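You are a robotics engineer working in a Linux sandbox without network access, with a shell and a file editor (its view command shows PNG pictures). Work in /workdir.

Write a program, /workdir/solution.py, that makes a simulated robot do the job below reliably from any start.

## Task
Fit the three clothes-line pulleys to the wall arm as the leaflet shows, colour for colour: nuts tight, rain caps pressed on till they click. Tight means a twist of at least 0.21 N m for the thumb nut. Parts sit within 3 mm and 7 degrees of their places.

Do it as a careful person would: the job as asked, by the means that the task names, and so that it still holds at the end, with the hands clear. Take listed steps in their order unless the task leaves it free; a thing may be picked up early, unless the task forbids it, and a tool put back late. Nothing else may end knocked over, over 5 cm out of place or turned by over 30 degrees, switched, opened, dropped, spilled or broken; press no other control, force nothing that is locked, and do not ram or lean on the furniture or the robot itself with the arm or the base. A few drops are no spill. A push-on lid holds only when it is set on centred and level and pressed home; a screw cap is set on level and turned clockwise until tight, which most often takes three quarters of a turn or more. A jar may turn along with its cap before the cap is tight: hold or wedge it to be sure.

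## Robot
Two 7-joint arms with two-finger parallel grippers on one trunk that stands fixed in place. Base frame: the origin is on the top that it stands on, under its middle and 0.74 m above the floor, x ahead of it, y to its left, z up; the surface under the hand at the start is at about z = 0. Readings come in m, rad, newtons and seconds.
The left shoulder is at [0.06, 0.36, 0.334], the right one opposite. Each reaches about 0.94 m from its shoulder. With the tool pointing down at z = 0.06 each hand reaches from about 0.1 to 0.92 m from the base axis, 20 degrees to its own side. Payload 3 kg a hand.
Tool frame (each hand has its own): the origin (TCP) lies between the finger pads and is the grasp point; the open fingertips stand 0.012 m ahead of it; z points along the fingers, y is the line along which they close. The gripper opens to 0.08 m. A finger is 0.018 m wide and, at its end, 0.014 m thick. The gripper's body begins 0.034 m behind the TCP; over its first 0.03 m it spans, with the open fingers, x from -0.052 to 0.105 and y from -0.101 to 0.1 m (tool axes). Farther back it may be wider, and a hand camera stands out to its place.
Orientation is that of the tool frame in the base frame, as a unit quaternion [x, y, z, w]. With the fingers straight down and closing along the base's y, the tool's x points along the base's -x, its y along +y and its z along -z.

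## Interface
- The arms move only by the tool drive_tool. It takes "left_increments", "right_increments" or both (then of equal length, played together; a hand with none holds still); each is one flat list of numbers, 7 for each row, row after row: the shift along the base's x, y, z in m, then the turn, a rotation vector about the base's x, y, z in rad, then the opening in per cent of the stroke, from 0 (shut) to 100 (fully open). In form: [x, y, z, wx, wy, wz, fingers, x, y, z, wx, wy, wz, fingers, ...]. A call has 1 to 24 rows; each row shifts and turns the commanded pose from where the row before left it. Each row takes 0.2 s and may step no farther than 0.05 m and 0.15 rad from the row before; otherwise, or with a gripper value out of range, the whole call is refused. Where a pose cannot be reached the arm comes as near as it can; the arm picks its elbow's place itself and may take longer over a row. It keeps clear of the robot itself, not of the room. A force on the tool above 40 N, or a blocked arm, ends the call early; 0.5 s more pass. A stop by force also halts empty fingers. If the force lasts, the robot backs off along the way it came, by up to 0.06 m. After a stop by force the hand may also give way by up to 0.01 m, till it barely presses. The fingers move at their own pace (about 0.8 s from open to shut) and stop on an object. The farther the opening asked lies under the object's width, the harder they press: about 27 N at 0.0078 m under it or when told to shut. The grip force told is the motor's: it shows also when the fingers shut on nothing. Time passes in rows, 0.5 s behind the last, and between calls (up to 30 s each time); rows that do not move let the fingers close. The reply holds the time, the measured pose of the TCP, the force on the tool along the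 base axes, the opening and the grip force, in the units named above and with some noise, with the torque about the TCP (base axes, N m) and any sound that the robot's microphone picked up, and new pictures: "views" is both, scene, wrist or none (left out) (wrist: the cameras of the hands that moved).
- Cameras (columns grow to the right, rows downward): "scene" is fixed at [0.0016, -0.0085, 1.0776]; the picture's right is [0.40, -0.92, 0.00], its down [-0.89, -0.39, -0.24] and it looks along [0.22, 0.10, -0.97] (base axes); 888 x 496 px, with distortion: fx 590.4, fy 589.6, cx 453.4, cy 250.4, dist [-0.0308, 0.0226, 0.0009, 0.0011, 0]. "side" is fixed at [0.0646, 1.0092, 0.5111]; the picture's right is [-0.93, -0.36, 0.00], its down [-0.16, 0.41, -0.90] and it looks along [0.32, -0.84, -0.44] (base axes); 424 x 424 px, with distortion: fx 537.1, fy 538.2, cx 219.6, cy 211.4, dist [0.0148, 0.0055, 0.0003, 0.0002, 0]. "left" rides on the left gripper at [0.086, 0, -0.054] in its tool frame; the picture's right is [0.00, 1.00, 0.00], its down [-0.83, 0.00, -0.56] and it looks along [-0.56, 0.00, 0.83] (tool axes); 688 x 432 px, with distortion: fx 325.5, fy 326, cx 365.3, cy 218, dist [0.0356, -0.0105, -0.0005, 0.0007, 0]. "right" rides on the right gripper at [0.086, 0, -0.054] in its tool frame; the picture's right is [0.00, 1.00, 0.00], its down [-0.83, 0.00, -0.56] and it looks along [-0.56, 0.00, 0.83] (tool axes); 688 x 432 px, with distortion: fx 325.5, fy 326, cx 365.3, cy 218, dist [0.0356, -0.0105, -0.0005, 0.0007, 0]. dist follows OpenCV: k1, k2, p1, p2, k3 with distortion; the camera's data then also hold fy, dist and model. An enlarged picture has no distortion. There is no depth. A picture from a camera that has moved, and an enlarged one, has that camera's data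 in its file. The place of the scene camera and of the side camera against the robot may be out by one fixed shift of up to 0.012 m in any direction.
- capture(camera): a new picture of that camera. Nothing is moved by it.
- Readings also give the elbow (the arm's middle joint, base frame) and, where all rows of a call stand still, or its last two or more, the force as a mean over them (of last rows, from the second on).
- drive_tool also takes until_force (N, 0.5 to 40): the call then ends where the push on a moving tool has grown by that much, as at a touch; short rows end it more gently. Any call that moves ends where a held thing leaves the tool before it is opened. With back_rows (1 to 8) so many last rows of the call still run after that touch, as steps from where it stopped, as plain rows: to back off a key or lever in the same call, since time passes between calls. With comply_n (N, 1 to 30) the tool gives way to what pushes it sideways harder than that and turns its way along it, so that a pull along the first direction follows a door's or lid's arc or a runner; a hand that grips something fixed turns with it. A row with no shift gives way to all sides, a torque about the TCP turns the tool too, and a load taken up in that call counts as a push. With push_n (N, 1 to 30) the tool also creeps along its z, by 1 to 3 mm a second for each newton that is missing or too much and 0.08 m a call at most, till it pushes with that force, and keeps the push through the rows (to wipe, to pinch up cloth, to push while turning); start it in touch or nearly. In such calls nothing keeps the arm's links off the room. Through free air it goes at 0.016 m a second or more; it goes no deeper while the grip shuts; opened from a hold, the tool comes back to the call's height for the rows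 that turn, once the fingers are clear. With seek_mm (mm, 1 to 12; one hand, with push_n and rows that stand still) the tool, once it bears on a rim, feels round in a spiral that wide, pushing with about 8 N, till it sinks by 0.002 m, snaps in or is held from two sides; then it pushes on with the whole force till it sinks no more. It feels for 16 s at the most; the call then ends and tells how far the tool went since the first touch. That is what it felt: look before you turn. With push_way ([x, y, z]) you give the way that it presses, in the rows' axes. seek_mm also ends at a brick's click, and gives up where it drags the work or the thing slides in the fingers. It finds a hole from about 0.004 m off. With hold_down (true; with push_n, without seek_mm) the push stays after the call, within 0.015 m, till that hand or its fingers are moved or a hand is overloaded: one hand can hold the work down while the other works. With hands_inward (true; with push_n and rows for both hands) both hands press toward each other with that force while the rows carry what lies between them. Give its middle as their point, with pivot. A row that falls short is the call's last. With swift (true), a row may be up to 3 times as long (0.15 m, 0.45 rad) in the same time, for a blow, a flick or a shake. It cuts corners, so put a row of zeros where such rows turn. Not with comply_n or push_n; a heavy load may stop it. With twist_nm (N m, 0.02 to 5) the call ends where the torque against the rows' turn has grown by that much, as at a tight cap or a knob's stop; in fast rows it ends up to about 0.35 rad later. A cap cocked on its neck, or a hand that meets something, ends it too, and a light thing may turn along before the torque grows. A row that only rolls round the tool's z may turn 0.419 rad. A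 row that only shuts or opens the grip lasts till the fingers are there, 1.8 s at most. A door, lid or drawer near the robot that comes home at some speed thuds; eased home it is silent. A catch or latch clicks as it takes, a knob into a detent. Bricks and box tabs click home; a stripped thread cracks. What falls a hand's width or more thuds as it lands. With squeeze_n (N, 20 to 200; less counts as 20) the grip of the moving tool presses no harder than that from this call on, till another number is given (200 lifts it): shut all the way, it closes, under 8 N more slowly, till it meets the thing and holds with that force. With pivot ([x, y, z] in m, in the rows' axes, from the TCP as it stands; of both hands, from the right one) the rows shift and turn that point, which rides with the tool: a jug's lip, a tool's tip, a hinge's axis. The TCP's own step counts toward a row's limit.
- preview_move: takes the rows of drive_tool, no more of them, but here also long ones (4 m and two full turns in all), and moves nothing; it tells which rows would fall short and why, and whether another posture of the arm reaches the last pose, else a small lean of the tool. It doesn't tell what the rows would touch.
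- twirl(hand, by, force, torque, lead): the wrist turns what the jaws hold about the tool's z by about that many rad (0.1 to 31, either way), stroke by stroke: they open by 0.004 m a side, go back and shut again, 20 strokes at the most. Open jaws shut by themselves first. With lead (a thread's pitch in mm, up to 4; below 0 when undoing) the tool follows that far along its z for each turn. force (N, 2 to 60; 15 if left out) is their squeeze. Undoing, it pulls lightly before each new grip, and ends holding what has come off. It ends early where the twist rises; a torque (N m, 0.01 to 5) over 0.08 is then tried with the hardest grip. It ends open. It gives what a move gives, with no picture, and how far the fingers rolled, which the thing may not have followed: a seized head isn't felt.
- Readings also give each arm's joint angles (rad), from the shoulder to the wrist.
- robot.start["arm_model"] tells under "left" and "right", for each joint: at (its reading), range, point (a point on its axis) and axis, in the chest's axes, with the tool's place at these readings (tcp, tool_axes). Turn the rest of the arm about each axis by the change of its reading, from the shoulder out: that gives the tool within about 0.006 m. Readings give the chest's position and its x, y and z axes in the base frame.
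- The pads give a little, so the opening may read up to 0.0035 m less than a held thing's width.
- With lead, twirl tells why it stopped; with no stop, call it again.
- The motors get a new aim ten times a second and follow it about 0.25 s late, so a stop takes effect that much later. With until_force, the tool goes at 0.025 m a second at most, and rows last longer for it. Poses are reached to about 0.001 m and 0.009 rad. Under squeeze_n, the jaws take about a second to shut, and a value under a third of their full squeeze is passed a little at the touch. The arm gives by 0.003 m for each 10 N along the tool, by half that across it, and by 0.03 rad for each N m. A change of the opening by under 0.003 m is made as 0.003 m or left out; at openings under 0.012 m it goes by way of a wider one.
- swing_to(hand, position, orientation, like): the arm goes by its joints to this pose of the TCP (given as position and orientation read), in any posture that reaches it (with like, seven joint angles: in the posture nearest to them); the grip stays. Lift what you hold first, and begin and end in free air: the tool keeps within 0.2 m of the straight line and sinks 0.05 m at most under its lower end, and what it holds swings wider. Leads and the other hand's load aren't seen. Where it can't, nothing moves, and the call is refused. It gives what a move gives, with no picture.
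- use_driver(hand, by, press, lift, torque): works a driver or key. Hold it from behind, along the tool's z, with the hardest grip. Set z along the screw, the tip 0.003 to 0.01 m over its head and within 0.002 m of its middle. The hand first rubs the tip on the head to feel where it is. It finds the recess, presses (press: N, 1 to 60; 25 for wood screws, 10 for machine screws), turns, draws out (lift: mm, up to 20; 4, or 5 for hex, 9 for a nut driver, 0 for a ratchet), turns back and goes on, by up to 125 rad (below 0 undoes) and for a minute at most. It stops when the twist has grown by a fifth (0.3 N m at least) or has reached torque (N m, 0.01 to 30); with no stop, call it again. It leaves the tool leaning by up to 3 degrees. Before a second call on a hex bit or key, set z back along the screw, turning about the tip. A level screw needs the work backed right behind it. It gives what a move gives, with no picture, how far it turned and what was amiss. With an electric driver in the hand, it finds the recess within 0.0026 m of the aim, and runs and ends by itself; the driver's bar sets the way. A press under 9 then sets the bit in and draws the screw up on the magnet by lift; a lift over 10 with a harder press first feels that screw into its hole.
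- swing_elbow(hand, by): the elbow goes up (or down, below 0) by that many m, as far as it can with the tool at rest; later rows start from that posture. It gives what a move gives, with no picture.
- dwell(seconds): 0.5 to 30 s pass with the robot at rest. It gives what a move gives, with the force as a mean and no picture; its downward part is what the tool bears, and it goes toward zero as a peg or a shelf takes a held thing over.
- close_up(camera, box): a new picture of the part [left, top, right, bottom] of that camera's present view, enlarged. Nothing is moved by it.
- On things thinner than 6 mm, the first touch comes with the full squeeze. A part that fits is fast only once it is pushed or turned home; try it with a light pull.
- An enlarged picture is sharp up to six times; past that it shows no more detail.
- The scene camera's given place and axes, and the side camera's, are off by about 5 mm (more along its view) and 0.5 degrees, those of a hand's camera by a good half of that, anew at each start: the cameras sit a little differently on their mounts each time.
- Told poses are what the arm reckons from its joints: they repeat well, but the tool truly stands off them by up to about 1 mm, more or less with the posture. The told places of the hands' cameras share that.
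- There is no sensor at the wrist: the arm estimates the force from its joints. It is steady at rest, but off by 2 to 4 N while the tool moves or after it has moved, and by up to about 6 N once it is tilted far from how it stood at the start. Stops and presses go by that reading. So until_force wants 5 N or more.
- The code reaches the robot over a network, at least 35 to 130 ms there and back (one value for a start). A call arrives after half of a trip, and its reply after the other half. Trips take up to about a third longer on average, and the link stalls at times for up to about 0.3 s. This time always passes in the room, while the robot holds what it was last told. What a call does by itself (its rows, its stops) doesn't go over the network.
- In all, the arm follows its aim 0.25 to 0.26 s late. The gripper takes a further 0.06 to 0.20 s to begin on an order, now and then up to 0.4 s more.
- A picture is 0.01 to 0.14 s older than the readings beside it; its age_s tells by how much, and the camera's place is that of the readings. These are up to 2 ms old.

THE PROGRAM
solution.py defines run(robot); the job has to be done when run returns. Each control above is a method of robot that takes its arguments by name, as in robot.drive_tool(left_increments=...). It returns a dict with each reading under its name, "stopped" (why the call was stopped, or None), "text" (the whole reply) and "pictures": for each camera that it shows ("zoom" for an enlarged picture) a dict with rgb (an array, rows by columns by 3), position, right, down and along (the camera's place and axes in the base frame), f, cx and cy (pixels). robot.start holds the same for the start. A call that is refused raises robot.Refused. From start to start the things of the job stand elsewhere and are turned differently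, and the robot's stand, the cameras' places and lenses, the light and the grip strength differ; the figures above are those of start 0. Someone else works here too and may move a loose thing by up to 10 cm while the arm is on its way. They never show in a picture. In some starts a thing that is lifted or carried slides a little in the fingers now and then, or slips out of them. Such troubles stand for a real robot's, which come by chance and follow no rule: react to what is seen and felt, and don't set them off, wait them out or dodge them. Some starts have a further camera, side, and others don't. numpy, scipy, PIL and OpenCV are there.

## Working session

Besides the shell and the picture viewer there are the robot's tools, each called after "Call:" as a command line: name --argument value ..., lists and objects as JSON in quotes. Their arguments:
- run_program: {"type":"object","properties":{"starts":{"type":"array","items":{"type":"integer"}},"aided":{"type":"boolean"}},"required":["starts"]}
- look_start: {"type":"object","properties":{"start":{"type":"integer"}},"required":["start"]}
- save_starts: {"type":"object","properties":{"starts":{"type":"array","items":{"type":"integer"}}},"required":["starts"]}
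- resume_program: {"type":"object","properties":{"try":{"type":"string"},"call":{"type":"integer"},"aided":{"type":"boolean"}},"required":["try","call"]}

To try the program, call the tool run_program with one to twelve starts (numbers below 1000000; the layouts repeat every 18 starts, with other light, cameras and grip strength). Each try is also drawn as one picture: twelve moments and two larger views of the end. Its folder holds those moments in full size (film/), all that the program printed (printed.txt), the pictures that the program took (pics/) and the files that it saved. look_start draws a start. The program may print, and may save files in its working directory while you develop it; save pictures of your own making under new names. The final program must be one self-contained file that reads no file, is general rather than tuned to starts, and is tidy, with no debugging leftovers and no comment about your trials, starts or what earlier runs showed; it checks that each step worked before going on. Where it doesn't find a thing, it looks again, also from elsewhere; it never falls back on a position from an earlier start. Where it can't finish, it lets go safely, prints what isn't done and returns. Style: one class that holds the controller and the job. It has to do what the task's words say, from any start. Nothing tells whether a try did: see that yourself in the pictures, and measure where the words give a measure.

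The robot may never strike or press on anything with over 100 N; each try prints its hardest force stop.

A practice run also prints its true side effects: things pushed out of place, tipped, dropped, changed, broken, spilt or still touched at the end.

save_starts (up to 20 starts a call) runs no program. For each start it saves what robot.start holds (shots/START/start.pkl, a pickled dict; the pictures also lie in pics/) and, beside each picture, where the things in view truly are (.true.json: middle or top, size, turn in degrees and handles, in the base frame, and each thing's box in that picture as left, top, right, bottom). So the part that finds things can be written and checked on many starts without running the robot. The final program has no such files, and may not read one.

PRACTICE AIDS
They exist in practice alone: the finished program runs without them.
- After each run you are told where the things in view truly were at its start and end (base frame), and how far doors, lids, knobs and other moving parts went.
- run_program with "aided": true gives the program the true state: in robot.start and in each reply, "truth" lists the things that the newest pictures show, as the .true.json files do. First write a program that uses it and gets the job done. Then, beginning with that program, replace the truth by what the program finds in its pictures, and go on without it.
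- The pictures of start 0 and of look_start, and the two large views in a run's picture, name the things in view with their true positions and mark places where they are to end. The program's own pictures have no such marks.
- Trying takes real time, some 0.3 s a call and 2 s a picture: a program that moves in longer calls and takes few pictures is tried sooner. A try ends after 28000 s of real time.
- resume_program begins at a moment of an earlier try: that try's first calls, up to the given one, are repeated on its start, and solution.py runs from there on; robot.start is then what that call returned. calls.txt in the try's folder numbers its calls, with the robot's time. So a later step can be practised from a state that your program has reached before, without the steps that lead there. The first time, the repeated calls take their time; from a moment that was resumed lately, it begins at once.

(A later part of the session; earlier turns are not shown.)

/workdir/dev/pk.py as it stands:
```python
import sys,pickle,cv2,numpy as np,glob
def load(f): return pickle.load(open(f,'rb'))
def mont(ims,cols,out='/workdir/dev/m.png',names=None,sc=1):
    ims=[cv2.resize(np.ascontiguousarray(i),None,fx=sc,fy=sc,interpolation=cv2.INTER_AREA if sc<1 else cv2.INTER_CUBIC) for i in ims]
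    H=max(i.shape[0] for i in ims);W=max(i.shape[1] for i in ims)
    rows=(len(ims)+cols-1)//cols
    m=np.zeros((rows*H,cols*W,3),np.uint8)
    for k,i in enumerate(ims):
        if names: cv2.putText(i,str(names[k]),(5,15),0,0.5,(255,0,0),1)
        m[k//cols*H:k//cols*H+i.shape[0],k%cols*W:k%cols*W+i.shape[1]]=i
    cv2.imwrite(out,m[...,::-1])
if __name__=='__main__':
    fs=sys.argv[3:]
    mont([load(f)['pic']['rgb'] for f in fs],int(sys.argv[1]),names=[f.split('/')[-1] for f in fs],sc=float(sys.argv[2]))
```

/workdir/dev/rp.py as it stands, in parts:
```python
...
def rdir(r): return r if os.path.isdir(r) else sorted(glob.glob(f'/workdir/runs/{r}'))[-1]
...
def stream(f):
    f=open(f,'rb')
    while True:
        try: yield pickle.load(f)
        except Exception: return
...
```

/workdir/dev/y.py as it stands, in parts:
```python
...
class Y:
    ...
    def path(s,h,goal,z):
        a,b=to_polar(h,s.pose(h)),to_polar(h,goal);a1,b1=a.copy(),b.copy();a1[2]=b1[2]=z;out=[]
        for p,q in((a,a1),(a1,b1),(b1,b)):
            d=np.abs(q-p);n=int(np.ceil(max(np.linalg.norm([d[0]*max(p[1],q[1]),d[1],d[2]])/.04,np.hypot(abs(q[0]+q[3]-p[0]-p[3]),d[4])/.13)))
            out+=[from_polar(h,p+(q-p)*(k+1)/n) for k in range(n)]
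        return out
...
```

```bash
cd /workdir; sed -n 60,205p runs/027_start49/log.txt | cut -c1-260
```

```text
   #35 t57 l n2 d[ -0.3   0.3 -15. ] w0.00 g34  -> [376.3 375.6  51.3] F [-1.3, 1.4, -0.6] Tz 0.11 gap 27.2 0.0  
   #36 t59 l n8 d[  0.   0. -25.] w0.00 g34 {'until_force': 8} -> [376.5 374.9  26.8] F [-1.7, 0.5, 1.3] Tz 0.12 gap 27.2 0.1  
   #37 t60 l n2 d[0. 0. 0.] w0.00 g0 {'squeeze_n': 30} -> [376.5 374.9  26.9] F [-1.7, 0.6, 1.5] Tz 0.11 gap 14.3 24.2  
> put (plan(left axle bush None stud 0 polar [  3. 317.  27.  -3.  30.])) [150/19]
> line_up (left, axle bush, 0, [  -9.8   -0.    20.4 -110.4  110.4  -29.6]) [150/19]
   #38 t64 l n15 d[ -84.8 -195.4   82.3] w-1.07 g0  -> [291.7 180.1 108.4] F [-1.6, 0.3, 1.6] Tz -0.01 gap 14.3 24.7  
   #39 close_up [191, 188, 537, 405] P19 
> measure_held (., left, axle bush, [  -9.8   -0.    20.4 -110.4  110.4  -29.6]) [162/19]
     locate measure_held [ 291.   182.    85.    -0.4   -0.1 -151.3] share 0.93 L16
     locate measure_held [ 291.   182.    85.    -0.4   -0.1 -151.3] share 0.93 L17
< measure_held [ -10.5   -0.1   20.9 -110.3  110.1  -29.5]
   #40 capture  P20 
     locate measure_arm [287.7  82.2  -0.9  -0.   -0.  -91.3] share 0.80 L18
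< line_up ([ -10.5   -0.1   20.9 -110.3  110.1  -29.5], [ 290.6  181.    22.4  -77.8 -131.5  -21.2])
   #41 t66 l n2 d[ -1.1   1.1 -14.1] w-0.00 g0  -> [290.2 181.1  94.5] F [-0.3, 2.2, -0.1] Tz 0.21 gap 14.3 23.5  
   #42 t71 l n24 d[  0.    0.  -47.9] w0.00 g0 {'until_force': 9} -> [290.6 180.8  46.8] F [-0.6, 0.9, 0.9] Tz 0.07 gap 14.3 23.9  
   #43 t73 l n7 d[  0.    0.  -11.9] w0.00 g0 {'until_force': 9} -> [290.9 180.8  36.7] F [-0.5, 0.4, 1.6] Tz 0.07 gap 14.3 23.7 stopped in row 7 (left hand): the force on the tool changed by as much as was asked; the commanded pose now li 
> let_go (left) [196/20]
   #44 t75 l n2 d[0. 0. 0.] w0.00 g30  -> [290.8 180.9  36.6] F [-0.6, 0.6, 1.2] Tz 0.07 gap 24.3 0.0  
   #45 t76 l n5 d[ 0.   0.  78.3] w0.00 g30  -> [290.3 180.9 115.2] F [-1.1, 1.0, 1.2] Tz 0.04 gap 24.3 0.1  
< put False
> make_fast (axle bush, 0, True) [204/20]
> height_on_stud (left, axle bush, 0) [204/20]
   #46 t78 l n2 d[0. 0. 0.] w0.00 g100  -> [290.3 180.8 115. ] F [-1.2, 1.0, 1.3] Tz 0.04 gap 80.0 0.0  
   #47 close_up [162, 177, 567, 432] P21 
   #48 capture  P22 
     locate measure_arm [287.6  82.7  -0.9  -0.    0.  -91.2] share 0.70 L19
     locate height_on_stud [289.6 182.9  12.7  -0.1   0.4 -91.2] share 0.82 L20
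< height_on_stud 0.0135
< make_fast True
> choose (axle bush, (1, 2)) [213/20]
   #49 preview every row is in reach
< choose plan(left axle bush None stud 1 polar [  1. 225.  26.  44.  35.])
> pick (plan(left axle bush None stud 1 polar [  1. 225.  26.  44.  35.])) [224/24]
   #50 t87 l n19 d[ -6.1 184.7 -48.6] w1.85 g34  -> [285.  365.4  66. ] F [-1.1, -0.6, 0.2] Tz -0.05 gap 27.5 0.0  
   #51 close_up [234, 231, 493, 394] P23 
     locate pick [283.5 363.8   3.4   0.   -0.  -45. ] share 0.96 L21
   #52 t88 l n2 d[  0.1  -0.3 -15. ] w0.00 g34  -> [284.1 365.5  51.1] F [-1.1, -0.4, 0.9] Tz -0.13 gap 27.5 0.1  
   #53 t90 l n8 d[  0.   0. -25.] w0.00 g34 {'until_force': 8} -> [284.3 365.3  26.4] F [-0.5, -0.2, 1.7] Tz 0.01 gap 27.5 0.2  
   #54 t91 l n2 d[0. 0. 0.] w0.00 g0 {'squeeze_n': 30} -> [284.2 365.3  26.4] F [-0.5, 0.1, 1.9] Tz 0.01 gap 14.3 23.9  
> put (plan(left axle bush None stud 1 polar [  1. 225.  26.  44.  35.])) [247/24]
> line_up (left, axle bush, 1, [ -11.2   -0.    19.5 -107.3  107.3  -33.8]) [247/24]
   #55 t96 l n22 d[   3.7 -284.3   82.3] w-1.85 g0  -> [288.1  80.8 108.6] F [-0.9, 0.6, 0.9] Tz 0.05 gap 14.3 24.5  
   #56 close_up [204, 202, 526, 405] P24 
> measure_held (., left, axle bush, [ -11.2   -0.    19.5 -107.3  107.3  -33.8]) [268/24]
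     locate measure_held [ 287.1   82.7   85.5   -0.4   -0.3 -150.9] share 0.88 L22
     locate measure_held [ 287.1   82.7   85.5   -0.4   -0.3 -150.9] share 0.88 L23
< measure_held [ -11.9   -0.1   19.6 -107.1  107.1  -34. ]
   #57 capture  P25 
     locate measure_arm [287.6  82.5  -0.7  -0.   -0.  -91.2] share 0.81 L24
< line_up ([ -11.9   -0.1   19.6 -107.1  107.1  -34. ], [ 288.4   81.1   22.1  -74.9 -127.4  -23.9])
   #58 t98 l n2 d[ -0.2   0.2 -14.3] w0.00 g0  -> [287.9  81.3  94.4] F [-1.6, 1.1, 0.9] Tz 0.04 gap 14.3 23.8  
   #59 t104 l n24 d[  0.    0.  -47.9] w0.00 g0 {'until_force': 9} -> [288.5  81.2  46.2] F [-1.6, 0.8, 1.5] Tz 0.0 gap 14.3 24.4  
   #60 t106 l n7 d[  0.    0.  -11.9] w0.00 g0 {'until_force': 9} -> [288.4  81.1  36.3] F [-2.2, 1.5, 7.8] Tz -0.01 gap 14.3 24.3  
> let_go (left) [309/25]
   #61 t107 l n2 d[0.  0.  2.3] w0.00 g0  -> [288.4  81.1  36.3] F [-1.0, -0.5, 1.4] Tz 0.0 gap 14.3 24.1  
   #62 t108 l n2 d[0. 0. 0.] w0.00 g30  -> [288.4  81.1  36.3] F [-1.0, -0.5, 1.0] Tz -0.01 gap 24.3 0.1  
   #63 t110 l n5 d[ 0.   0.  78.1] w0.00 g30  -> [287.9  81.8 114.8] F [-2.0, 0.7, 0.8] Tz -0.08 gap 24.3 0.0  
< put False
> make_fast (axle bush, 1, True) [320/25]
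> height_on_stud (left, axle bush, 1) [320/25]
   #64 t111 l n2 d[0. 0. 0.] w0.00 g100  -> [287.9  81.8 114.6] F [-2.0, 0.6, 0.9] Tz -0.08 gap 79.8 0.1  
   #65 close_up [154, 170, 571, 432] P26 
   #66 capture  P27 
     locate measure_arm [287.5  82.6  -0.9  -0.    0.  -91.2] share 0.80 L25
     locate height_on_stud [287.4  82.8  12.4   0.    0.2 -91.2] share 0.86 L26
< height_on_stud 0.0133
< make_fast True
> choose (axle bush, (2)) [328/25]
   #67 t118 l n18 d[113.9 465.9 215. ] w1.56 g100  -> [401.4 547.1 329.7] F [-1.2, 0.4, 0.1] Tz -0.02 gap 79.8 0.1  
   #68 preview right hand would fall short: row 14, 15, 16 (row 14: the arm would meet the other arm; short by 0.032 m and 0.07 rad; no clear posture reaches the last pose from here; it does with the tool turned by 
   #69 preview right hand would fall short: row 17 (row 17: the arm would meet the robot's body; short by 0.07 m and 0.0 rad; no clear posture reaches the last pose from here; it does with the tool turned by [0.07, 
   #70 preview right hand would fall short: row 17 (row 17: the arm would meet the robot's body; short by 0.036 m and 0.0 rad; no clear posture reaches the last pose from here; it does with the tool turned by [0.262
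   #71 preview every row is in reach
< choose plan(right axle bush None stud 2 polar [ 79. 725.  27.  86. -30.])
> pick (plan(right axle bush None stud 2 polar [ 79. 725.  27.  86. -30.])) [350/28]
   #72 t125 r n24 d[140.1 519.5  -8.8] w1.98 g34  -> [541.6 -26.8 321.4] F [-1.4, 0.5, 1.3] Tz 0.21 gap 27.2 0.1  
   #73 t130 r n24 d[-348.5  379.7 -180.1] w1.40 g34  -> [193.3 352.  141.4] F [-2.8, 2.1, 1.3] Tz 0.28 gap 27.2 0.1  
   #74 t131 r n4 d[  0.    0.  -74.6] w0.00 g34  -> [193.4 351.9  66.7] F [-1.3, 1.3, 2.1] Tz 0.24 gap 27.2 0.0  
   #75 close_up [236, 115, 481, 269] P28 
     locate pick [193.  352.7   3.4   0.   -0.   75. ] share 0.97 L27
   #76 t133 r n2 d[  0.8   0.1 -15. ] w0.00 g34  -> [194.7 352.7  51.9] F [-0.1, 1.2, 2.1] Tz 0.15 gap 27.2 0.0  
   #77 t135 r n8 d[  0.   0. -25.] w0.00 g34 {'until_force': 8} -> [194.3 352.1  26.8] F [-1.6, 2.2, 1.6] Tz 0.32 gap 27.2 0.2  
   #78 t136 r n2 d[0. 0. 0.] w0.00 g0 {'squeeze_n': 30} -> [194.2 352.1  26.7] F [-1.6, 2.3, 1.6] Tz 0.3 gap 14.3 24.0  
> put (plan(right axle bush None stud 2 polar [ 79. 725.  27.  86. -30.])) [396/28]
> line_up (right, axle bush, 2, [   9.8    0.    20.4  110.4 -110.4  -29.6]) [396/28]
   #79 t142 r n24 d[  91.7 -297.8   88.5] w-2.32 g0  -> [285.5  54.1 115.4] F [-1.2, -1.0, 0.1] Tz 0.03 gap 14.3 24.1  
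   #80 t144 r n7 d[ -2.8 -71.9  -6.2] w-0.58 g0  -> [283.6 -17.6 108.9] F [-1.7, -0.6, 0.2] Tz 0.25 gap 14.3 24.3  
   #81 close_up [107, 59, 623, 383] P29 
> measure_held (., right, axle bush, [   9.8    0.    20.4  110.4 -110.4  -29.6]) [429/28]
     locate measure_held [285.8 -17.6  85.6  -0.1   0.4 -91.1] share 0.78 L28
     locate measure_held [285.8 -17.6  85.6  -0.1   0.4 -91.1] share 0.78 L29
< measure_held [   9.4   -0.1   21.1  110.3 -110.2  -29.7]
   #82 capture  P30 
     locate measure_arm [287.9  81.4  -0.6   0.    0.  -91. ] share 0.66 L30
< line_up ([   9.4   -0.1   21.1  110.3 -110.2  -29.7], [283.8 -18.4  22.3   1.4 149.8  -0.5])
   #83 t146 r n2 d[  0.2  -1.  -14.2] w0.00 g0  -> [283.8 -18.5  94.9] F [-1.4, -0.8, 0.4] Tz 0.22 gap 14.3 24.3  
   #84 t151 r n24 d[  0.    0.  -47.8] w0.00 g0 {'until_force': 9} -> [283.5 -17.8  46.7] F [-2.3, -0.6, -0.7] Tz 0.21 gap 14.3 24.8  
   #85 t153 r n7 d[  0.   0. -12.] w0.00 g0 {'until_force': 9} -> [283.2 -18.   36.8] F [-1.9, 0.1, 0.7] Tz 0.29 gap 14.3 23.9 stopped in row 7 (right hand): the force on the tool changed by as much as was asked; the commanded pose now l 
> let_go (right) [471/29]
   #86 t154 r n2 d[0. 0. 0.] w0.00 g30  -> [283.2 -18.   36.8] F [-1.7, 0.1, 0.3] Tz 0.32 gap 24.3 0.0  
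   #87 t156 r n5 d[ 0.   0.  78.2] w0.00 g30  -> [283.4 -18.4 115.2] F [-0.9, 0.0, -0.7] Tz 0.2 gap 24.3 0.1  
< put False
> make_fast (axle bush, 2, True) [478/29]
> height_on_stud (right, axle bush, 2) [478/29]
   #88 t158 r n2 d[0. 0. 0.] w0.00 g100  -> [283.4 -18.4 115.1] F [-0.9, -0.1, -0.7] Tz 0.17 gap 79.5 0.1  
   #89 close_up [176, 23, 553, 259] P31 
   #90 capture  P32 
     locate measure_arm [287.6  81.5  -0.7   0.    0.  -91.2] share 0.75 L31
     locate height_on_stud [285.3 -18.3  13.2  -0.1  -0.2 -91.2] share 0.81 L32
< height_on_stud 0.0139
< make_fast True
> do_step (pulley) [486/29]
> choose (pulley, (0, 1, 2)) [486/29]
   #91 t165 r n20 d[ 119.1 -529.   215. ] w-0.48 g100  -> [ 422.9 -188.4  193.1] F [-1.7, 0.9, 0.8] Tz 0.09 gap 79.5 0.1  
   #92 preview every row is in reach
< choose plan(left pulley green stud 0 polar [ 19. 321.  20.  26.  20.])
> pick (plan(left pulley green stud 0 polar [ 19. 321.  20.  26.  20.])) [506/33]
   #93 t168 l n11 d[ -37.6  -84.7 -270.1] w0.29 g88  -> [364.3 462.1  59.5] F [-0.9, 0.9, 0.4] Tz -0.01 gap 69.8 0.1  
   #94 close_up [168, 165, 559, 411] P33 
     locate pick [364.2 461.5   3.3  -0.   -0.  -45. ] share 0.93 L33
   #95 t169 l n2 d[  0.3   0.1 -15. ] w0.00 g88  -> [364.4 462.2  44.3] F [0.1, -0.8, 1.2] Tz -0.09 gap 69.8 0.0  
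   #96 t171 l n8 d[  0.   0. -25.] w0.00 g88 {'until_force': 8} -> [364.2 462.2  19.3] F [-0.9, 0.3, 0.9] Tz 0.02 gap 69.8 0.0  
   #97 t173 l n2 d[0. 0. 0.] w0.00 g0 {'squeeze_n': 30} -> [364.1 462.2  19.3] F [-0.9, 0.3, 0.9] Tz 0.02 gap 56.5 23.6  
> put (plan(left pulley green stud 0 polar [ 19. 321.  20.  26.  20.])) [535/33]
> line_up (left, pulley, 0, [  -4.3    0.    15.3 -116.4  116.4  -20.5]) [535/33]
   #98 t178 l n20 d[ -74.5 -281.8   82.3] w-1.59 g0  -> [289.7 180.5 102.2] F [-0.4, 0.4, 0.6] Tz 0.1 gap 56.5 23.8  
   #99 close_up [120, 125, 608, 432] P34 
> measure_held (., left, pulley, [  -4.3    0.    15.3 -116.4  116.4  -20.5]) [561/34]
     locate measure_held [ 288.9  182.    86.1   -0.4    0.2 -136. ] share 0.89 L34
     locate measure_held [ 288.9  182.    86.1   -0.4    0.2 -136. ] share 0.89 L35
< measure_held [  -4.8    0.    15.1 -116.5  116.5  -20.5]
   #100 capture  P35 
     locate measure_arm [286.8  82.7  -1.4  -0.    0.  -91.5] share 0.84 L36
< line_up ([  -4.8    0.    15.1 -116.5  116.5  -20.5], [ 289.9  182.2   14.5  -63.1 -148.5  -10.9])
   #101 t180 l n2 d[ -0.6   1.6 -15.4] w0.00 g0  -> [289.  182.   86.3] F [-1.3, 0.1, 0.4] Tz 0.01 gap 56.5 24.0  
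   #102 t185 l n24 d[  0.    0.  -47.8] w0.00 g0 {'until_force': 9} -> [290.3 181.6  46.9] F [-0.5, -0.8, 0.8] Tz 0.06 gap 56.5 23.5 stopped in row 23 (left hand): the force on the tool changed by as much as was asked; the commanded pose now l 
> let_go (left) [587/34]
   #103 t186 l n2 d[0. 0. 0.] w0.00 g83  -> [289.1 181.8  46.9] F [-0.6, 0.5, 1.5] Tz 0.08 gap 66.5 0.0  
   #104 t188 l n5 d[ 0.   0.  68.1] w0.00 g83  -> [289.4 182.4 115.6] F [-2.1, 1.0, 0.4] Tz -0.08 gap 66.5 0.0  
< put False
> make_fast (pulley, 0, True) [595/34]
> height_on_stud (left, pulley, 0) [595/34]
   #105 t189 l n2 d[0. 0. 0.] w0.00 g100  -> [289.4 182.4 115.5] F [-2.1, 1.0, 0.5] Tz -0.07 gap 79.5 0.0  
   #106 close_up [166, 149, 567, 401] P36 
   #107 capture  P37 
```

```bash
cd /workdir; cat > /tmp/r.py <<'E'
import sys;sys.path.insert(0,'/workdir/dev')
from rp import *
r=sys.argv[1];ns=[int(a) for a in sys.argv[2:]]
for n,name,kw,d in stream(rdir(r)+'/rec.pkl'):
    if n in ns: print('#',n,name,{k:v for k,v in kw.items() if 'incr' not in k});print(d['text'][:1500]);print()
E
python3 /tmp/r.py 027_start49 68 69 79 80 91 | cut -c1-600; sed -n 205,300p runs/027_start49/log.txt | grep -E "#|choose" | cut -c1-250 | head -60
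```

```text
# 68 preview_move {}
right hand would fall short: row 14, 15, 16 (row 14: the arm would meet the other arm; short by 0.032 m and 0.07 rad; no clear posture reaches the last pose from here; it does with the tool turned by [0.14, 0.506, 0.0] rad about the base axes)

# 69 preview_move {}
right hand would fall short: row 17 (row 17: the arm would meet the robot's body; short by 0.07 m and 0.0 rad; no clear posture reaches the last pose from here; it does with the tool turned by [0.07, 0.244, 0.0] rad about the base axes)

# 79 drive_tool {}
time: 141.9
left_position: [0.4017, 0.5468, 0.3296]
left_orientation: [-0.245, 0.961, -0.032, -0.12]
left_contact_force: [-1.6, 0.5, -0.1]
left_wrist_torque: [-0.15, -0.25, 0.0]
left_finger_gap: 0.0798
left_gripper_force: 0.1
left_joint angles: [-0.072, -0.353, -0.396, 2.382, -0.117, 1.337, 0.11]
left_elbow: [0.0197, 0.3891, 0.6571]
right_position: [0.2855, 0.0541, 0.1154]
right_orientation: [-0.268, 0.928, 0.071, 0.249]
right_contact_force: [-1.2, -1.0, 0.1]
right_wrist_torque: [0.13, -0.06, 0.03]
right_finger_gap: 0.0143
right_gripper_force: 24.1
right_joint angles: [1.03, 0.377, 0.384, 2.491, 1.396, -0.515, -0.674]
right_elbow: [0.13, -0.183, 0.6]
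right joints allow a turn about the tool's z of: [2.793, -5.76]
chest position: [0.0001, 0.0, 0.3337]
chest axes: [[1.0, 0.0, 0.0], [0.0, 1.0, 0.0], [0.0, 0.0, 1.0]]

# 80 drive_tool {}
time: 144.0
left_position: [0.4017, 0.5468, 0.3296]
left_orientation: [-0.245, 0.961, -0.032, -0.12]
left_contact_force: [-1.5, 0.5, -0.1]
left_wrist_torque: [-0.16, -0.24, 0.01]
left_finger_gap: 0.0798
left_gripper_force: 0.1
left_joint angles: [-0.072, -0.353, -0.396, 2.382, -0.119, 1.337, 0.11]
left_elbow: [0.0197, 0.3891, 0.6571]
right_position: [0.2836, -0.0176, 0.1089]
right_orientation: [0.01, 0.966, -0.002, 0.259]
right_contact_force: [-1.7, -0.6, 0.2]
right_wrist_torque: [-0.04, -0.15, 0.25]
right_finger_gap: 0.0143
right_gripper_force: 24.3
right_joint angles: [1.457, 0.41, -0.035, 2.409, 1.99, -0.557, -0.628]
right_elbow: [0.086, -0.1601, 0.591]
right joints allow a turn about the tool's z of: [3.491, -2.967]
chest position: [0.0001, 0.0, 0.3337]
chest axes: [[1.0, 0.0, 0.0], [0.0, 1.0, 0.0], [0.0, 0.0, 1.0]]

# 91 drive_tool {}
time: 164.7
left_position: [0.4018, 0.5467, 0.3296]
left_orientation: [-0.245, 0.961, -0.032, -0.12]
left_contact_force: [-1.2, 0.1, -0.1]
left_wrist_torque: [-0.13, -0.25, -0.01]
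left_finger_gap: 0.0798
left_gripper_force: 0.1
left_joint angles: [-0.072, -0.353, -0.396, 2.382, -0.119, 1.339, 0.11]
left_elbow: [0.0197, 0.3891, 0.6571]
right_position: [0.4229, -0.1884, 0.1931]
right_orientation: [0.097, 0.987, -0.01, 0.124]
right_contact_force: [-1.7, 0.9, 0.8]
right_wrist_torque: [-0.11, -0.27, 0.09]
right_finger_gap: 0.0795
right_gripper_force: 0.1
right_joint angles: [0.682, 0.143, -0.101, 2.265, 2.848, -0.572, -2.129]
right_elbow: [0.163, -0.2869, 0.6349]
right hand out of reach, approached as far as the arm can: row 8 (row 8: joint 5, 6 at its end (1 is at the shoulder); short by 0.034 m and 0.052 rad)
right joints allow a turn about the tool's z of: [4.189, -1.571]
chest position: [0.0001, 0.0, 0.3337]
chest axes: [[1.0, -0.0001, 0.0], [0.0001, 1.0, 0.0], [0.0, 0.0, 1.0]]

   #107 capture  P37 
   #108 t194 l n16 d[112.  365.4 215. ] w1.30 g100  -> [401.4 547.7 330.1] F [-0.4, -0.2, 0.6] Tz 0.05 gap 79.5 0.1  
   #109 t195 r n16 d[-133.5  370.5  -78.1] w1.77 g30  -> [ 424.2 -129.7  177.5] F [-2.3, -2.9, 1.0] Tz 0.18 gap 24.0 0.0  
   #110 t201 r n24 d[-35.2  81.3 -34.3] w0.38 g30 {'until_force': 6} -> [389.6 -49.  143. ] F [-1.4, -0.5, 1.8] Tz 0.21 gap 24.0 0.2  
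   #111 t204 r n24 d[-35.1  81.4 -34.3] w0.38 g30 {'until_force': 6} -> [378.  -25.9 132.3] F [-1.5, -1.4, 1.5] Tz 0.12 gap 24.0 0.0  
   #112 t205 r n24 d[-6.9 16.3 -7.4] w0.08 g30 {'until_force': 35} -> [390.4 -20.1 130.6] F [-3.2, -0.8, 1.5] Tz 0.25 gap 24.0 0.1  
   #113 t206 r n2 d[0. 0. 0.] w0.00 g30  -> [390.4 -20.1 130.7] F [-3.2, -0.8, 1.5] Tz 0.28 gap 24.0 0.0  
   #114 t208 r n2 d[0. 0. 0.] w0.00 g100  -> [390.3 -20.1 130.7] F [-3.1, -0.5, 1.9] Tz 0.19 gap 80.0 0.0  
   #115 close_up [352, 135, 688, 346] P38 
   #116 capture  P39 
   #117 t209 r n20 d[  11.9 -526.9  199.4] w-1.16 g100  -> [401.6 -38.9 135.2] F [-0.8, 0.2, 1.4] Tz 0.16 gap 80.0 0.1  
   #118 t212 l n9 d[ -41.2 -217.   -27.9] w-0.50 g100  -> [360.4 330.  302.4] F [-2.8, 1.4, 0.6] Tz 0.09 gap 79.5 0.1  
   #119 close_up [207, 56, 518, 251] P40 
   #120 close_up [207, 183, 516, 377] P41 
   #121 t216 l n8 d[   0. -210.    0.] w0.00 g100  -> [373.9 178.7 302.9] F [-2.0, 0.5, -1.0] Tz -0.11 gap 79.5 0.1  
   #122 close_up [158, 44, 470, 240] P42 
   #123 close_up [158, 171, 467, 365] P43 
   #124 t222 l n12 d[-12.8 341.3  -0.8] w-0.00 g100  -> [360.5 520.5 301.3] F [-2.1, -0.4, 0.3] Tz -0.07 gap 79.5 0.1  
   #125 close_up [209, 56, 519, 251] P44 
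   #126 close_up [209, 183, 516, 376] P45 
   #127 t227 l n7 d[41.2 27.  27.9] w0.50 g100  -> [402.5 547.7 329.5] F [-0.8, 0.8, 0.2] Tz -0.03 gap 79.5 0.0  
   #128 t228 r n10 d[ -40.5 -131.1  166.9] w-0.62 g100  -> [401.3 -40.3 136.3] F [-0.5, 0.5, 1.4] Tz 0.08 gap 80.0 0.0  
   #129 close_up [0, 0, 681, 427] P46 
   #130 close_up [0, 0, 681, 427] P47 
   #131 t233 r n12 d[ -40.2 -289.7  165.8] w-0.61 g100  -> [402.1 -44.  137.2] F [-0.5, 1.2, 1.4] Tz 0.05 gap 80.0 0.0  
   #132 close_up [0, 0, 681, 427] P48 
   #133 close_up [0, 0, 681, 427] P49 
   #134 t238 r n10 d[-41.   44.  164.9] w-0.61 g100  -> [401.1 -44.7 137. ] F [0.2, 0.7, 1.1] Tz 0.14 gap 80.0 0.2  
   #135 close_up [6, 0, 688, 427] P50 
   #136 close_up [6, 0, 688, 427] P51 
> choose (pulley, (0, 1, 2)) [738/54]
   #137 t244 r n19 d[   1.2 -502.3  193. ] w-1.11 g100  -> [406.6 -53.9 139.6] F [0.3, 0.1, 1.4] Tz 0.14 gap 80.0 0.2  
   #138 preview every row is in reach
< choose plan(left pulley blue stud 2 polar [ 23. 233.  20.  22.  35.])
   #139 t248 l n12 d[-128.   -95.4 -269.5] w0.29 g88  -> [274.2 452.   59.6] F [-0.9, -0.5, 1.8] Tz 0.0 gap 69.5 0.2  
   #140 close_up [158, 173, 569, 432] P52 
   #141 t249 l n2 d[ -0.1  -0.1 -15. ] w0.00 g88  -> [273.9 451.9  44.8] F [-0.7, 0.6, 0.4] Tz 0.0 gap 69.5 0.1  
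   #142 t251 l n8 d[  0.   0. -25.] w0.00 g88 {'until_force': 8} -> [273.9 451.5  19.7] F [-0.8, 0.6, 0.2] Tz -0.11 gap 69.5 0.1  
   #143 t252 l n2 d[0. 0. 0.] w0.00 g0 {'squeeze_n': 30} -> [273.8 451.5  19.7] F [-0.7, 0.7, 0.3] Tz -0.11 gap 56.5 24.0  
   #144 t259 l n24 d[  12.  -473.4   94.5] w-1.85 g0  -> [372.1 136.6 113.4] F [1.6, 13.8, -1.0] Tz 0.28 gap 56.5 23.7  
   #145 t260 l n2 d[0. 0. 0.] w0.00 g83  -> [372.  136.9 113.6] F [1.7, 13.7, -0.9] Tz 0.28 gap 66.5 0.1  ['heard: thud']
   #146 t261 l n2 d[0.  0.  1.6] w0.00 g83  -> [371.4 136.9 114.9] F [3.5, 12.3, -2.4] Tz 0.39 gap 66.5 0.0  
   #147 t265 l n14 d[-58.1 313.6 187.1] w0.54 g100  -> [312.  448.4 302.9] F [-0.9, 0.1, -0.8] Tz -0.04 gap 79.5 0.0  
   #148 close_up [206, 59, 515, 253] P53 
   #149 close_up [206, 186, 514, 380] P54 
> choose (pulley, (0, 1, 2)) [816/59]
   #150 preview every row is in reach
< choose plan(left pulley red stud 1 polar [ 33. 147.  20.  -3.  45.])
   #151 t272 l n11 d[-128.7   -8.2 -242.6] w0.53 g88  -> [182.9 439.9  60.9] F [-1.7, 0.7, 0.2] Tz -0.01 gap 69.5 0.1  
   #152 close_up [151, 166, 574, 432] P55 
   #153 t274 l n2 d[  0.4  -0.4 -15. ] w0.00 g88  -> [183.4 439.3  45.7] F [-1.9, -0.4, 0.5] Tz 0.11 gap 69.5 0.0  
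   #154 t276 l n8 d[  0.   0. -25.] w0.00 g88 {'until_force': 8} -> [183.4 439.4  20.7] F [-2.4, 0.1, 0.0] Tz 0.12 gap 69.5 0.1  
   #155 t277 l n2 d[0. 0. 0.] w0.00 g0 {'squeeze_n': 30} -> [183.4 439.4  20.7] F [-2.5, 0.1, 0.2] Tz 0.12 gap 56.5 24.2  
   #156 t282 l n23 d[ 106.1 -360.    82.3] w-0.54 g0  -> [302.8 106.2 112.5] F [-2.3, 1.3, -0.4] Tz 0.22 gap 56.5 24.1 stopped in row 22 (left hand): the force on the tool passed its limit at 60 N (the readings are from after the 
   #157 t284 l n2 d[0. 0. 0.] w0.00 g83  -> [303.  107.  112.5] F [-1.8, 1.8, -0.1] Tz 0.29 gap 66.5 0.0  
   #158 t285 l n2 d[0.  0.  2.5] w0.00 g83  -> [302.9 107.6 115. ] F [-1.6, 1.8, -1.5] Tz 0.18 gap 66.5 0.1  
   #159 t289 l n16 d[-80.6 332.7 187.1] w-0.07 g100  -> [222.5 440.1 302.6] F [-1.8, 0.4, 0.0] Tz 0.01 gap 79.5 0.1  
   #160 close_up [207, 56, 517, 250] P56 
   #161 close_up [207, 182, 516, 375] P57 
> choose (pulley, (0, 1, 2)) [874/63]
```

View /workdir/runs/027_start49/film.png

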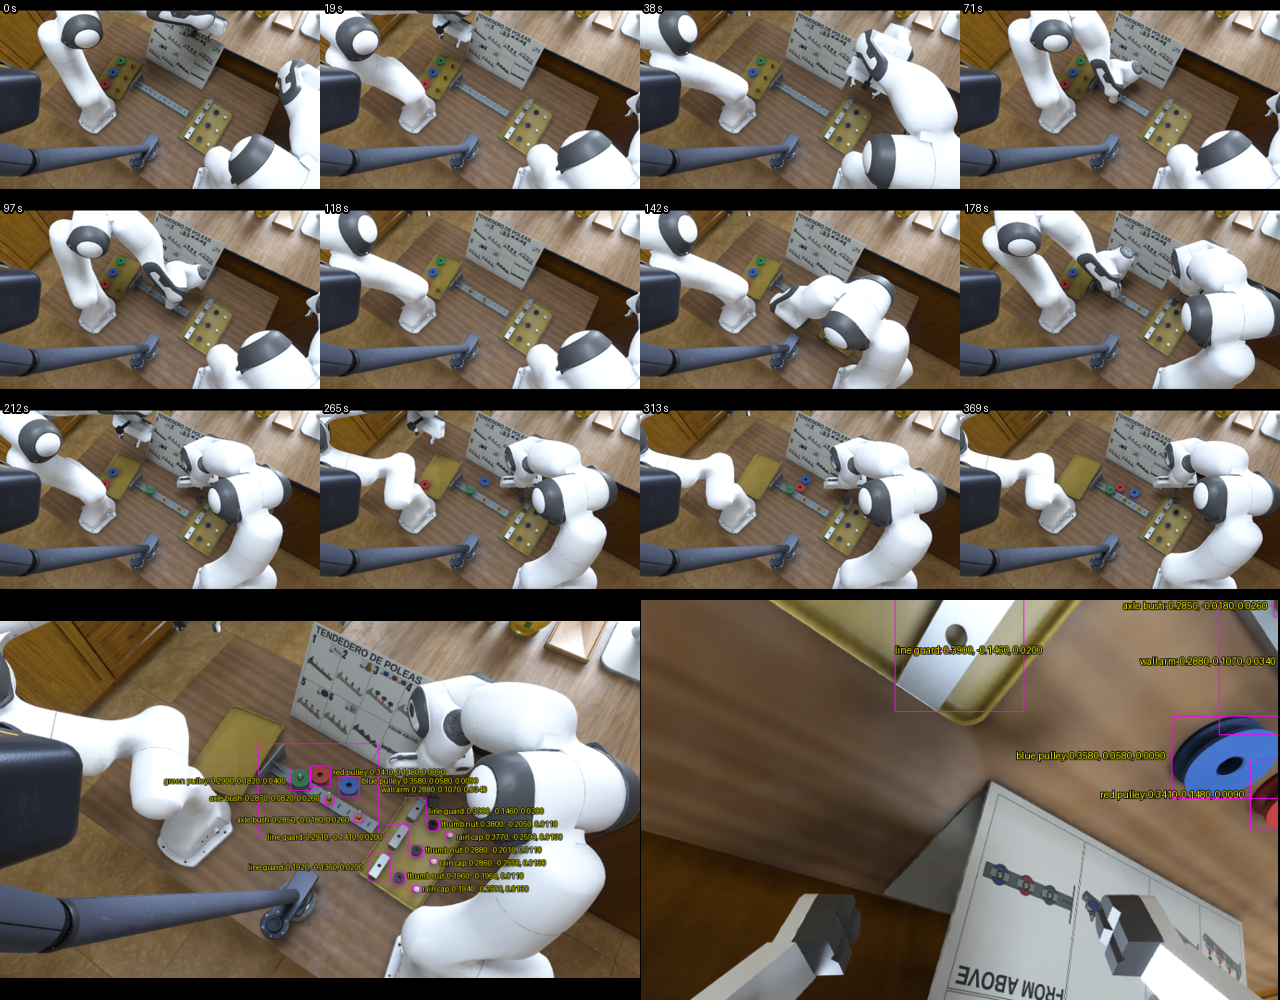

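```bash
cd /workdir; grep -E "^< choose|preview|passed its" runs/027_start50/log.txt | cut -c1-230 | head -30; echo; sed -n '/^< choose plan(.* stud 2/,$p' runs/027_start53/log.txt | cut -c1-230 | head -70
```

```text
   #34 preview every row is in reach
< choose plan(left axle bush None stud 0 polar [  4. 317.  27.  -4.  30.])
   #51 preview every row is in reach
< choose plan(left axle bush None stud 1 polar [  5. 225.  26.  40.  35.])
   #68 preview left hand would fall short: row 16, 17 (row 16: the arm would meet the robot's body; short by 0.004 m and 0.035 rad; another posture of the arm reaches the last pose)
   #70 preview right hand would fall short: row 16, 17, 18 (row 16: the arm would meet the other arm; short by 0.033 m and 0.0 rad; no clear posture reaches the last pose from here)
   #71 preview right hand would fall short: row 17, 18 (row 17: the arm would meet the other arm; short by 0.044 m and 0.0 rad; no clear posture reaches the last pose from here; it does with the tool turned by [0.43
   #72 preview right hand would fall short: row 17 (row 17: the arm would meet the robot's body; short by 0.136 m and 0.0 rad; no clear posture reaches the last pose from here)
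   #73 preview right hand would fall short: row 15, 16, 17, 18 (row 15: the arm would meet the other arm; short by 0.021 m and 0.0 rad; no clear posture reaches the last pose from here)
   #74 preview every row is in reach
< choose plan(right axle bush None stud 2 polar [ 80. 747.  27.  85. -30.])
   #95 preview every row is in reach
< choose plan(left pulley green stud 0 polar [ 19. 331.  20.  11.  20.])
   #103 preview every row is in reach
< choose plan(left pulley blue stud 2 polar [ 26. 245.  20.  34.  30.])
   #115 preview every row is in reach
< choose plan(left pulley green stud 0 polar [  9. 250.  20.  21.  30.])
   #161 preview left hand would fall short: row 18 (row 18: the arm would meet the other arm; short by 0.1 m and 0.0 rad; no clear posture reaches the last pose from here; it does with the tool turned by [-0.244, 0.0
   #162 preview left hand would fall short: row 15, 16, 17, 18 (row 15: the arm would meet the other arm; short by 0.009 m and 0.017 rad; no clear posture reaches the last pose from here; it does with the tool turned
   #163 preview left hand would fall short: row 15, 16, 17, 18 (row 15: the arm would meet the other arm; short by 0.004 m and 0.0 rad; no clear posture reaches the last pose from here; it does with the tool turned b
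   #164 preview left hand would fall short: row 16, 17, 18 (row 16: the arm would meet the other arm; short by 0.025 m and 0.035 rad; no clear posture reaches the last pose from here; it does with the tool turned by 
   #165 preview left hand would fall short: row 16, 17, 18 (row 16: the arm would meet the other arm; short by 0.023 m and 0.035 rad; no clear posture reaches the last pose from here; it does with the tool turned by 
   #166 preview left hand would fall short: row 14, 15 (row 14: the arm would meet the other arm; short by 0.011 m and 0.07 rad; no clear posture reaches the last pose from here; it does with the tool turned by [-0.2
   #167 preview every row is in reach
< choose plan(left pulley blue stud 2 polar [-48. 412.  16.  48.  40.])
   #168 t288 l n21 d[ -67.4 -493.7 -273.5] w-0.50 g88  -> [358.1  72.1 122.1] F [-1.2, -1.1, 2.5] Tz 0.0 gap 69.9 0.0 stopped in row 18 (left hand): the force on the tool passed its limit at 59 N (the readings are from after the 
   #174 preview left hand would fall short: row 1, 2, 3, 4, 5, 6, 7 (row 1: the arm would meet the other arm; short by 0.013 m and 0.122 rad; no clear posture reaches the last pose from here; it does with the tool tu
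   #175 preview left hand would fall short: row 1, 2, 3, 4, 5, 6 (row 1: the arm would meet the other arm; short by 0.016 m and 0.122 rad; no clear posture reaches the last pose from here; it does with the tool turne
   #176 preview left hand would fall short: row 1, 2, 3, 4, 5 (row 1: the arm would meet the other arm; short by 0.019 m and 0.105 rad; no clear posture reaches the last pose from here; it does with the tool turned b
   #177 preview left hand would fall short: row 1, 2, 3, 4 (row 1: the arm would meet the other arm; short by 0.024 m and 0.105 rad; another posture of the arm reaches the last pose)

< choose plan(left axle bush None stud 2 polar [ 28. 138.  26.  17.  50.])
> pick (plan(left axle bush None stud 2 polar [ 28. 138.  26.  17.  50.])) [356/27]
   #68 t119 l n17 d[-163.1  286.9  -49.3] w0.94 g34  -> [182.5 424.8  65.9] F [-0.8, -0.2, -4.1] Tz 0.38 gap 27.0 0.1  
   #69 close_up [243, 261, 499, 422] P28 
     locate pick [180.1 422.6   4.4  -0.    0.  -45. ] share 0.99 L27
   #70 t120 l n2 d[  0.1  -0.3 -15. ] w0.00 g34  -> [182.  424.8  50.5] F [0.3, -0.9, -4.0] Tz 0.13 gap 27.0 0.1  
   #71 t123 l n8 d[  0.   0. -25.] w0.00 g34 {'until_force': 8} -> [182.  424.8  25.8] F [1.0, -2.1, -3.9] Tz 0.09 gap 27.0 0.0  
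   #72 t124 l n2 d[0. 0. 0.] w0.00 g0 {'squeeze_n': 30} -> [181.9 424.8  25.8] F [0.9, -1.9, -3.7] Tz 0.09 gap 14.1 28.0  
> put (plan(left axle bush None stud 2 polar [ 28. 138.  26.  17.  50.])) [379/27]
> line_up (left, axle bush, 2, [-14.9   0.   16.  -97.5  97.5 -45.5]) [379/27]
   #73 t130 l n24 d[ 158.6 -356.7  129.3] w-1.64 g0  -> [340.4  67.2 155.1] F [0.2, -0.8, 2.6] Tz 0.16 gap 14.1 28.1  
   #74 t131 l n4 d[-12.2 -30.7 -47. ] w-0.09 g0  -> [328.3  37.5 107.9] F [-0.9, -1.7, 2.4] Tz 0.06 gap 14.1 27.9  
   #75 close_up [223, 249, 511, 430] P29 
> measure_held (., left, axle bush, [-14.9   0.   16.  -97.5  97.5 -45.5]) [410/28]
     locate measure_held [ 326.9   38.7   82.9    0.2   -0.2 -144.1] share 0.90 L28
     locate measure_held [ 326.9   38.7   82.9    0.2   -0.2 -144.1] share 0.90 L29
< measure_held [-18.   -0.   17.6 -97.4  97.5 -45.8]
   #76 capture  P30 
     locate measure_arm [342.6 138.    0.2   0.    0.  -99. ] share 0.71 L30
   #77 t133 l n2 d[-0.2  0.6  3.6] w-0.00 g0  -> [328.3  37.5 111.3] F [-1.3, -2.4, 0.3] Tz -0.03 gap 14.1 28.4  
   #78 close_up [225, 250, 509, 428] P31 
> measure_held (., left, axle bush, [-18.   -0.   17.6 -97.4  97.5 -45.8]) [419/28]
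     locate measure_held [ 326.8   38.8   86.5    0.2   -0.1 -144.1] share 0.82 L31
     locate measure_held [ 326.8   38.7   86.5    0.2   -0.1 -144.1] share 0.82 L32
< measure_held [-17.9  -0.   17.6 -97.4  97.5 -45.8]
   #79 capture  P32 
     locate measure_arm [342.5 137.9   0.2   0.    0.  -99. ] share 0.70 L33
< line_up ([-17.9  -0.   17.6 -97.4  97.5 -45.8], [ 328.1   37.5   25.1  -60.4 -118.   -28.1])
   #80 t134 l n2 d[ -0.1  -0.2 -14.2] w0.00 g0  -> [328.4  37.9  97.3] F [-1.6, -1.6, 3.3] Tz 0.04 gap 14.1 27.3  
   #81 t139 l n24 d[  0.    0.  -47.8] w0.00 g0 {'until_force': 9} -> [328.5  37.9  63.6] F [-1.1, -2.4, 4.2] Tz -0.04 gap 7.2 27.9 stopped in row 20 (left hand): the force on the tool changed by as much as was asked; the commande
> let_go (left) [449/28]
   #82 t140 l n2 d[0. 0. 0.] w0.00 g22  -> [328.5  37.9  63.5] F [-1.2, -2.5, 3.5] Tz -0.04 gap 17.4 0.0  
   #83 t142 l n4 d[ 0.   0.  51.4] w0.00 g22  -> [328.2  37.3 115. ] F [0.3, -2.5, 2.4] Tz 0.05 gap 17.4 0.0  
> scan (left, 0.1800, 0.4229) [459/28]
   #84 t146 l n19 d[-107.4  385.   187.1] w0.94 g100  -> [220.7 422.6 301.1] F [0.1, -1.6, 0.0] Tz 0.01 gap 80.1 0.0  
   #85 close_up [214, 62, 521, 255] P33 
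   #86 close_up [215, 186, 523, 380] P34 
  loose [('pulley', 'green', 360, 518, 4, 0), ('guard', '', 193, -107, 4, 0), ('nut', '', 200, -167, 4, 0), ('cap', '', 200, -221, 4, 0), ('guard', '', 392, -106, 4, 0), ('guard', '', 292, -107, 4, 0), ('nut', '', 292, -167, 4, 0)
> choose (axle bush, (2)) [478/31]
> search_for (axle bush) [478/31]
> scan (left, 0.3200, 0.3300) [478/31]
   #87 t151 l n7 d[140.  -92.9   0. ] w0.00 g100  -> [360.8 329.5 301.9] F [-0.9, -1.0, -0.3] Tz -0.01 gap 80.1 0.0  
   #88 close_up [213, 62, 520, 255] P35 
   #89 close_up [215, 186, 523, 380] P36 
  loose [('pulley', 'green', 360, 518, 4, 0), ('guard', '', 193, -107, 4, 0), ('nut', '', 200, -167, 4, 0), ('cap', '', 200, -221, 4, 0), ('guard', '', 392, -106, 4, 0), ('guard', '', 292, -107, 4, 0), ('nut', '', 292, -167, 4, 0)
> scan (left, 0.3200, 0.1200) [496/34]
   #90 t156 l n8 d[   0. -210.    0.] w0.00 g100  -> [360.3 119.2 302.4] F [-0.2, 0.3, -1.6] Tz 0.28 gap 80.1 0.1  
   #91 close_up [215, 62, 521, 254] P37 
   #92 close_up [215, 187, 523, 380] P38 
  loose [('pulley', 'green', 360, 518, 4, 0), ('guard', '', 193, -107, 4, 0), ('nut', '', 200, -167, 4, 0), ('cap', '', 200, -221, 4, 0), ('guard', '', 392, -106, 4, 0), ('guard', '', 292, -107, 4, 0), ('nut', '', 292, -167, 4, 0)
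> scan (left, 0.3200, 0.5200) [515/37]
   #93 t163 l n14 d[  0. 400.   0.] w0.00 g100  -> [360.7 519.7 302. ] F [0.5, -1.5, -0.2] Tz 0.08 gap 80.1 0.0  
   #94 close_up [214, 61, 521, 254] P39 
   #95 close_up [215, 186, 523, 380] P40 
  loose [('guard', '', 193, -107, 4, 0), ('nut', '', 200, -167, 4, 0), ('cap', '', 200, -221, 4, 0), ('guard', '', 392, -106, 4, 0), ('guard', '', 292, -107, 4, 0), ('nut', '', 292, -167, 4, 0), ('nut', '', 384, -166, 4, 0), ('cap
> scan (right, 0.3200, -0.1700) [536/39]
   #96 t167 l n7 d[41.2 27.  27.9] w0.50 g100  -> [402.2 546.4 330.3] F [1.1, -0.7, -0.9] Tz 0.17 gap 80.1 0.1  
   #97 t170 r n13 d[-41.2 377.  -27.9] w0.50 g100  -> [ 361.2 -169.7  302.5] F [2.3, -0.4, -0.9] Tz 0.07 gap 80.1 0.0  
   #98 close_up [212, 54, 521, 249] P41 
   #99 close_up [212, 181, 520, 374] P42 
  loose [('cap', '', 49, 440, 0, 0), ('pulley', 'blue', 268, 514, 4, 0), ('pulley', 'red', 176, 510, 4, 0), ('pulley', 'green', 360, 517, 4, 0), ('guard', '', 292, -107, 4, 0), ('guard', '', 193, -107, 4, 0), ('nut', '', 200, -167
> scan (right, 0.3200, -0.3300) [561/42]
   #100 t176 r n6 d[  -0. -160.    0.] w0.00 g100  -> [ 361.1 -330.3  302.1] F [3.0, 2.0, -1.1] Tz 0.1 gap 80.1 0.2  
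   #101 close_up [212, 54, 521, 249] P43 
   #102 close_up [212, 181, 520, 374] P44 
  loose [('cap', '', 49, 440, 0, 0), ('pulley', 'blue', 268, 514, 4, 0), ('pulley', 'red', 176, 510, 4, 0), ('pulley', 'green', 360, 517, 4, 0), ('guard', '', 292, -107, 4, 0), ('guard', '', 193, -107, 4, 0), ('nut', '', 200, -167
> scan (right, 0.3200, 0.0000) [576/45]
   #103 t182 r n13 d[  0. 330.   0.] w0.00 g100  -> [361.3   0.2 302.7] F [2.0, 0.1, -2.1] Tz 0.05 gap 80.1 0.1  
   #104 close_up [212, 54, 521, 249] P45 
   #105 close_up [213, 181, 520, 374] P46 
```

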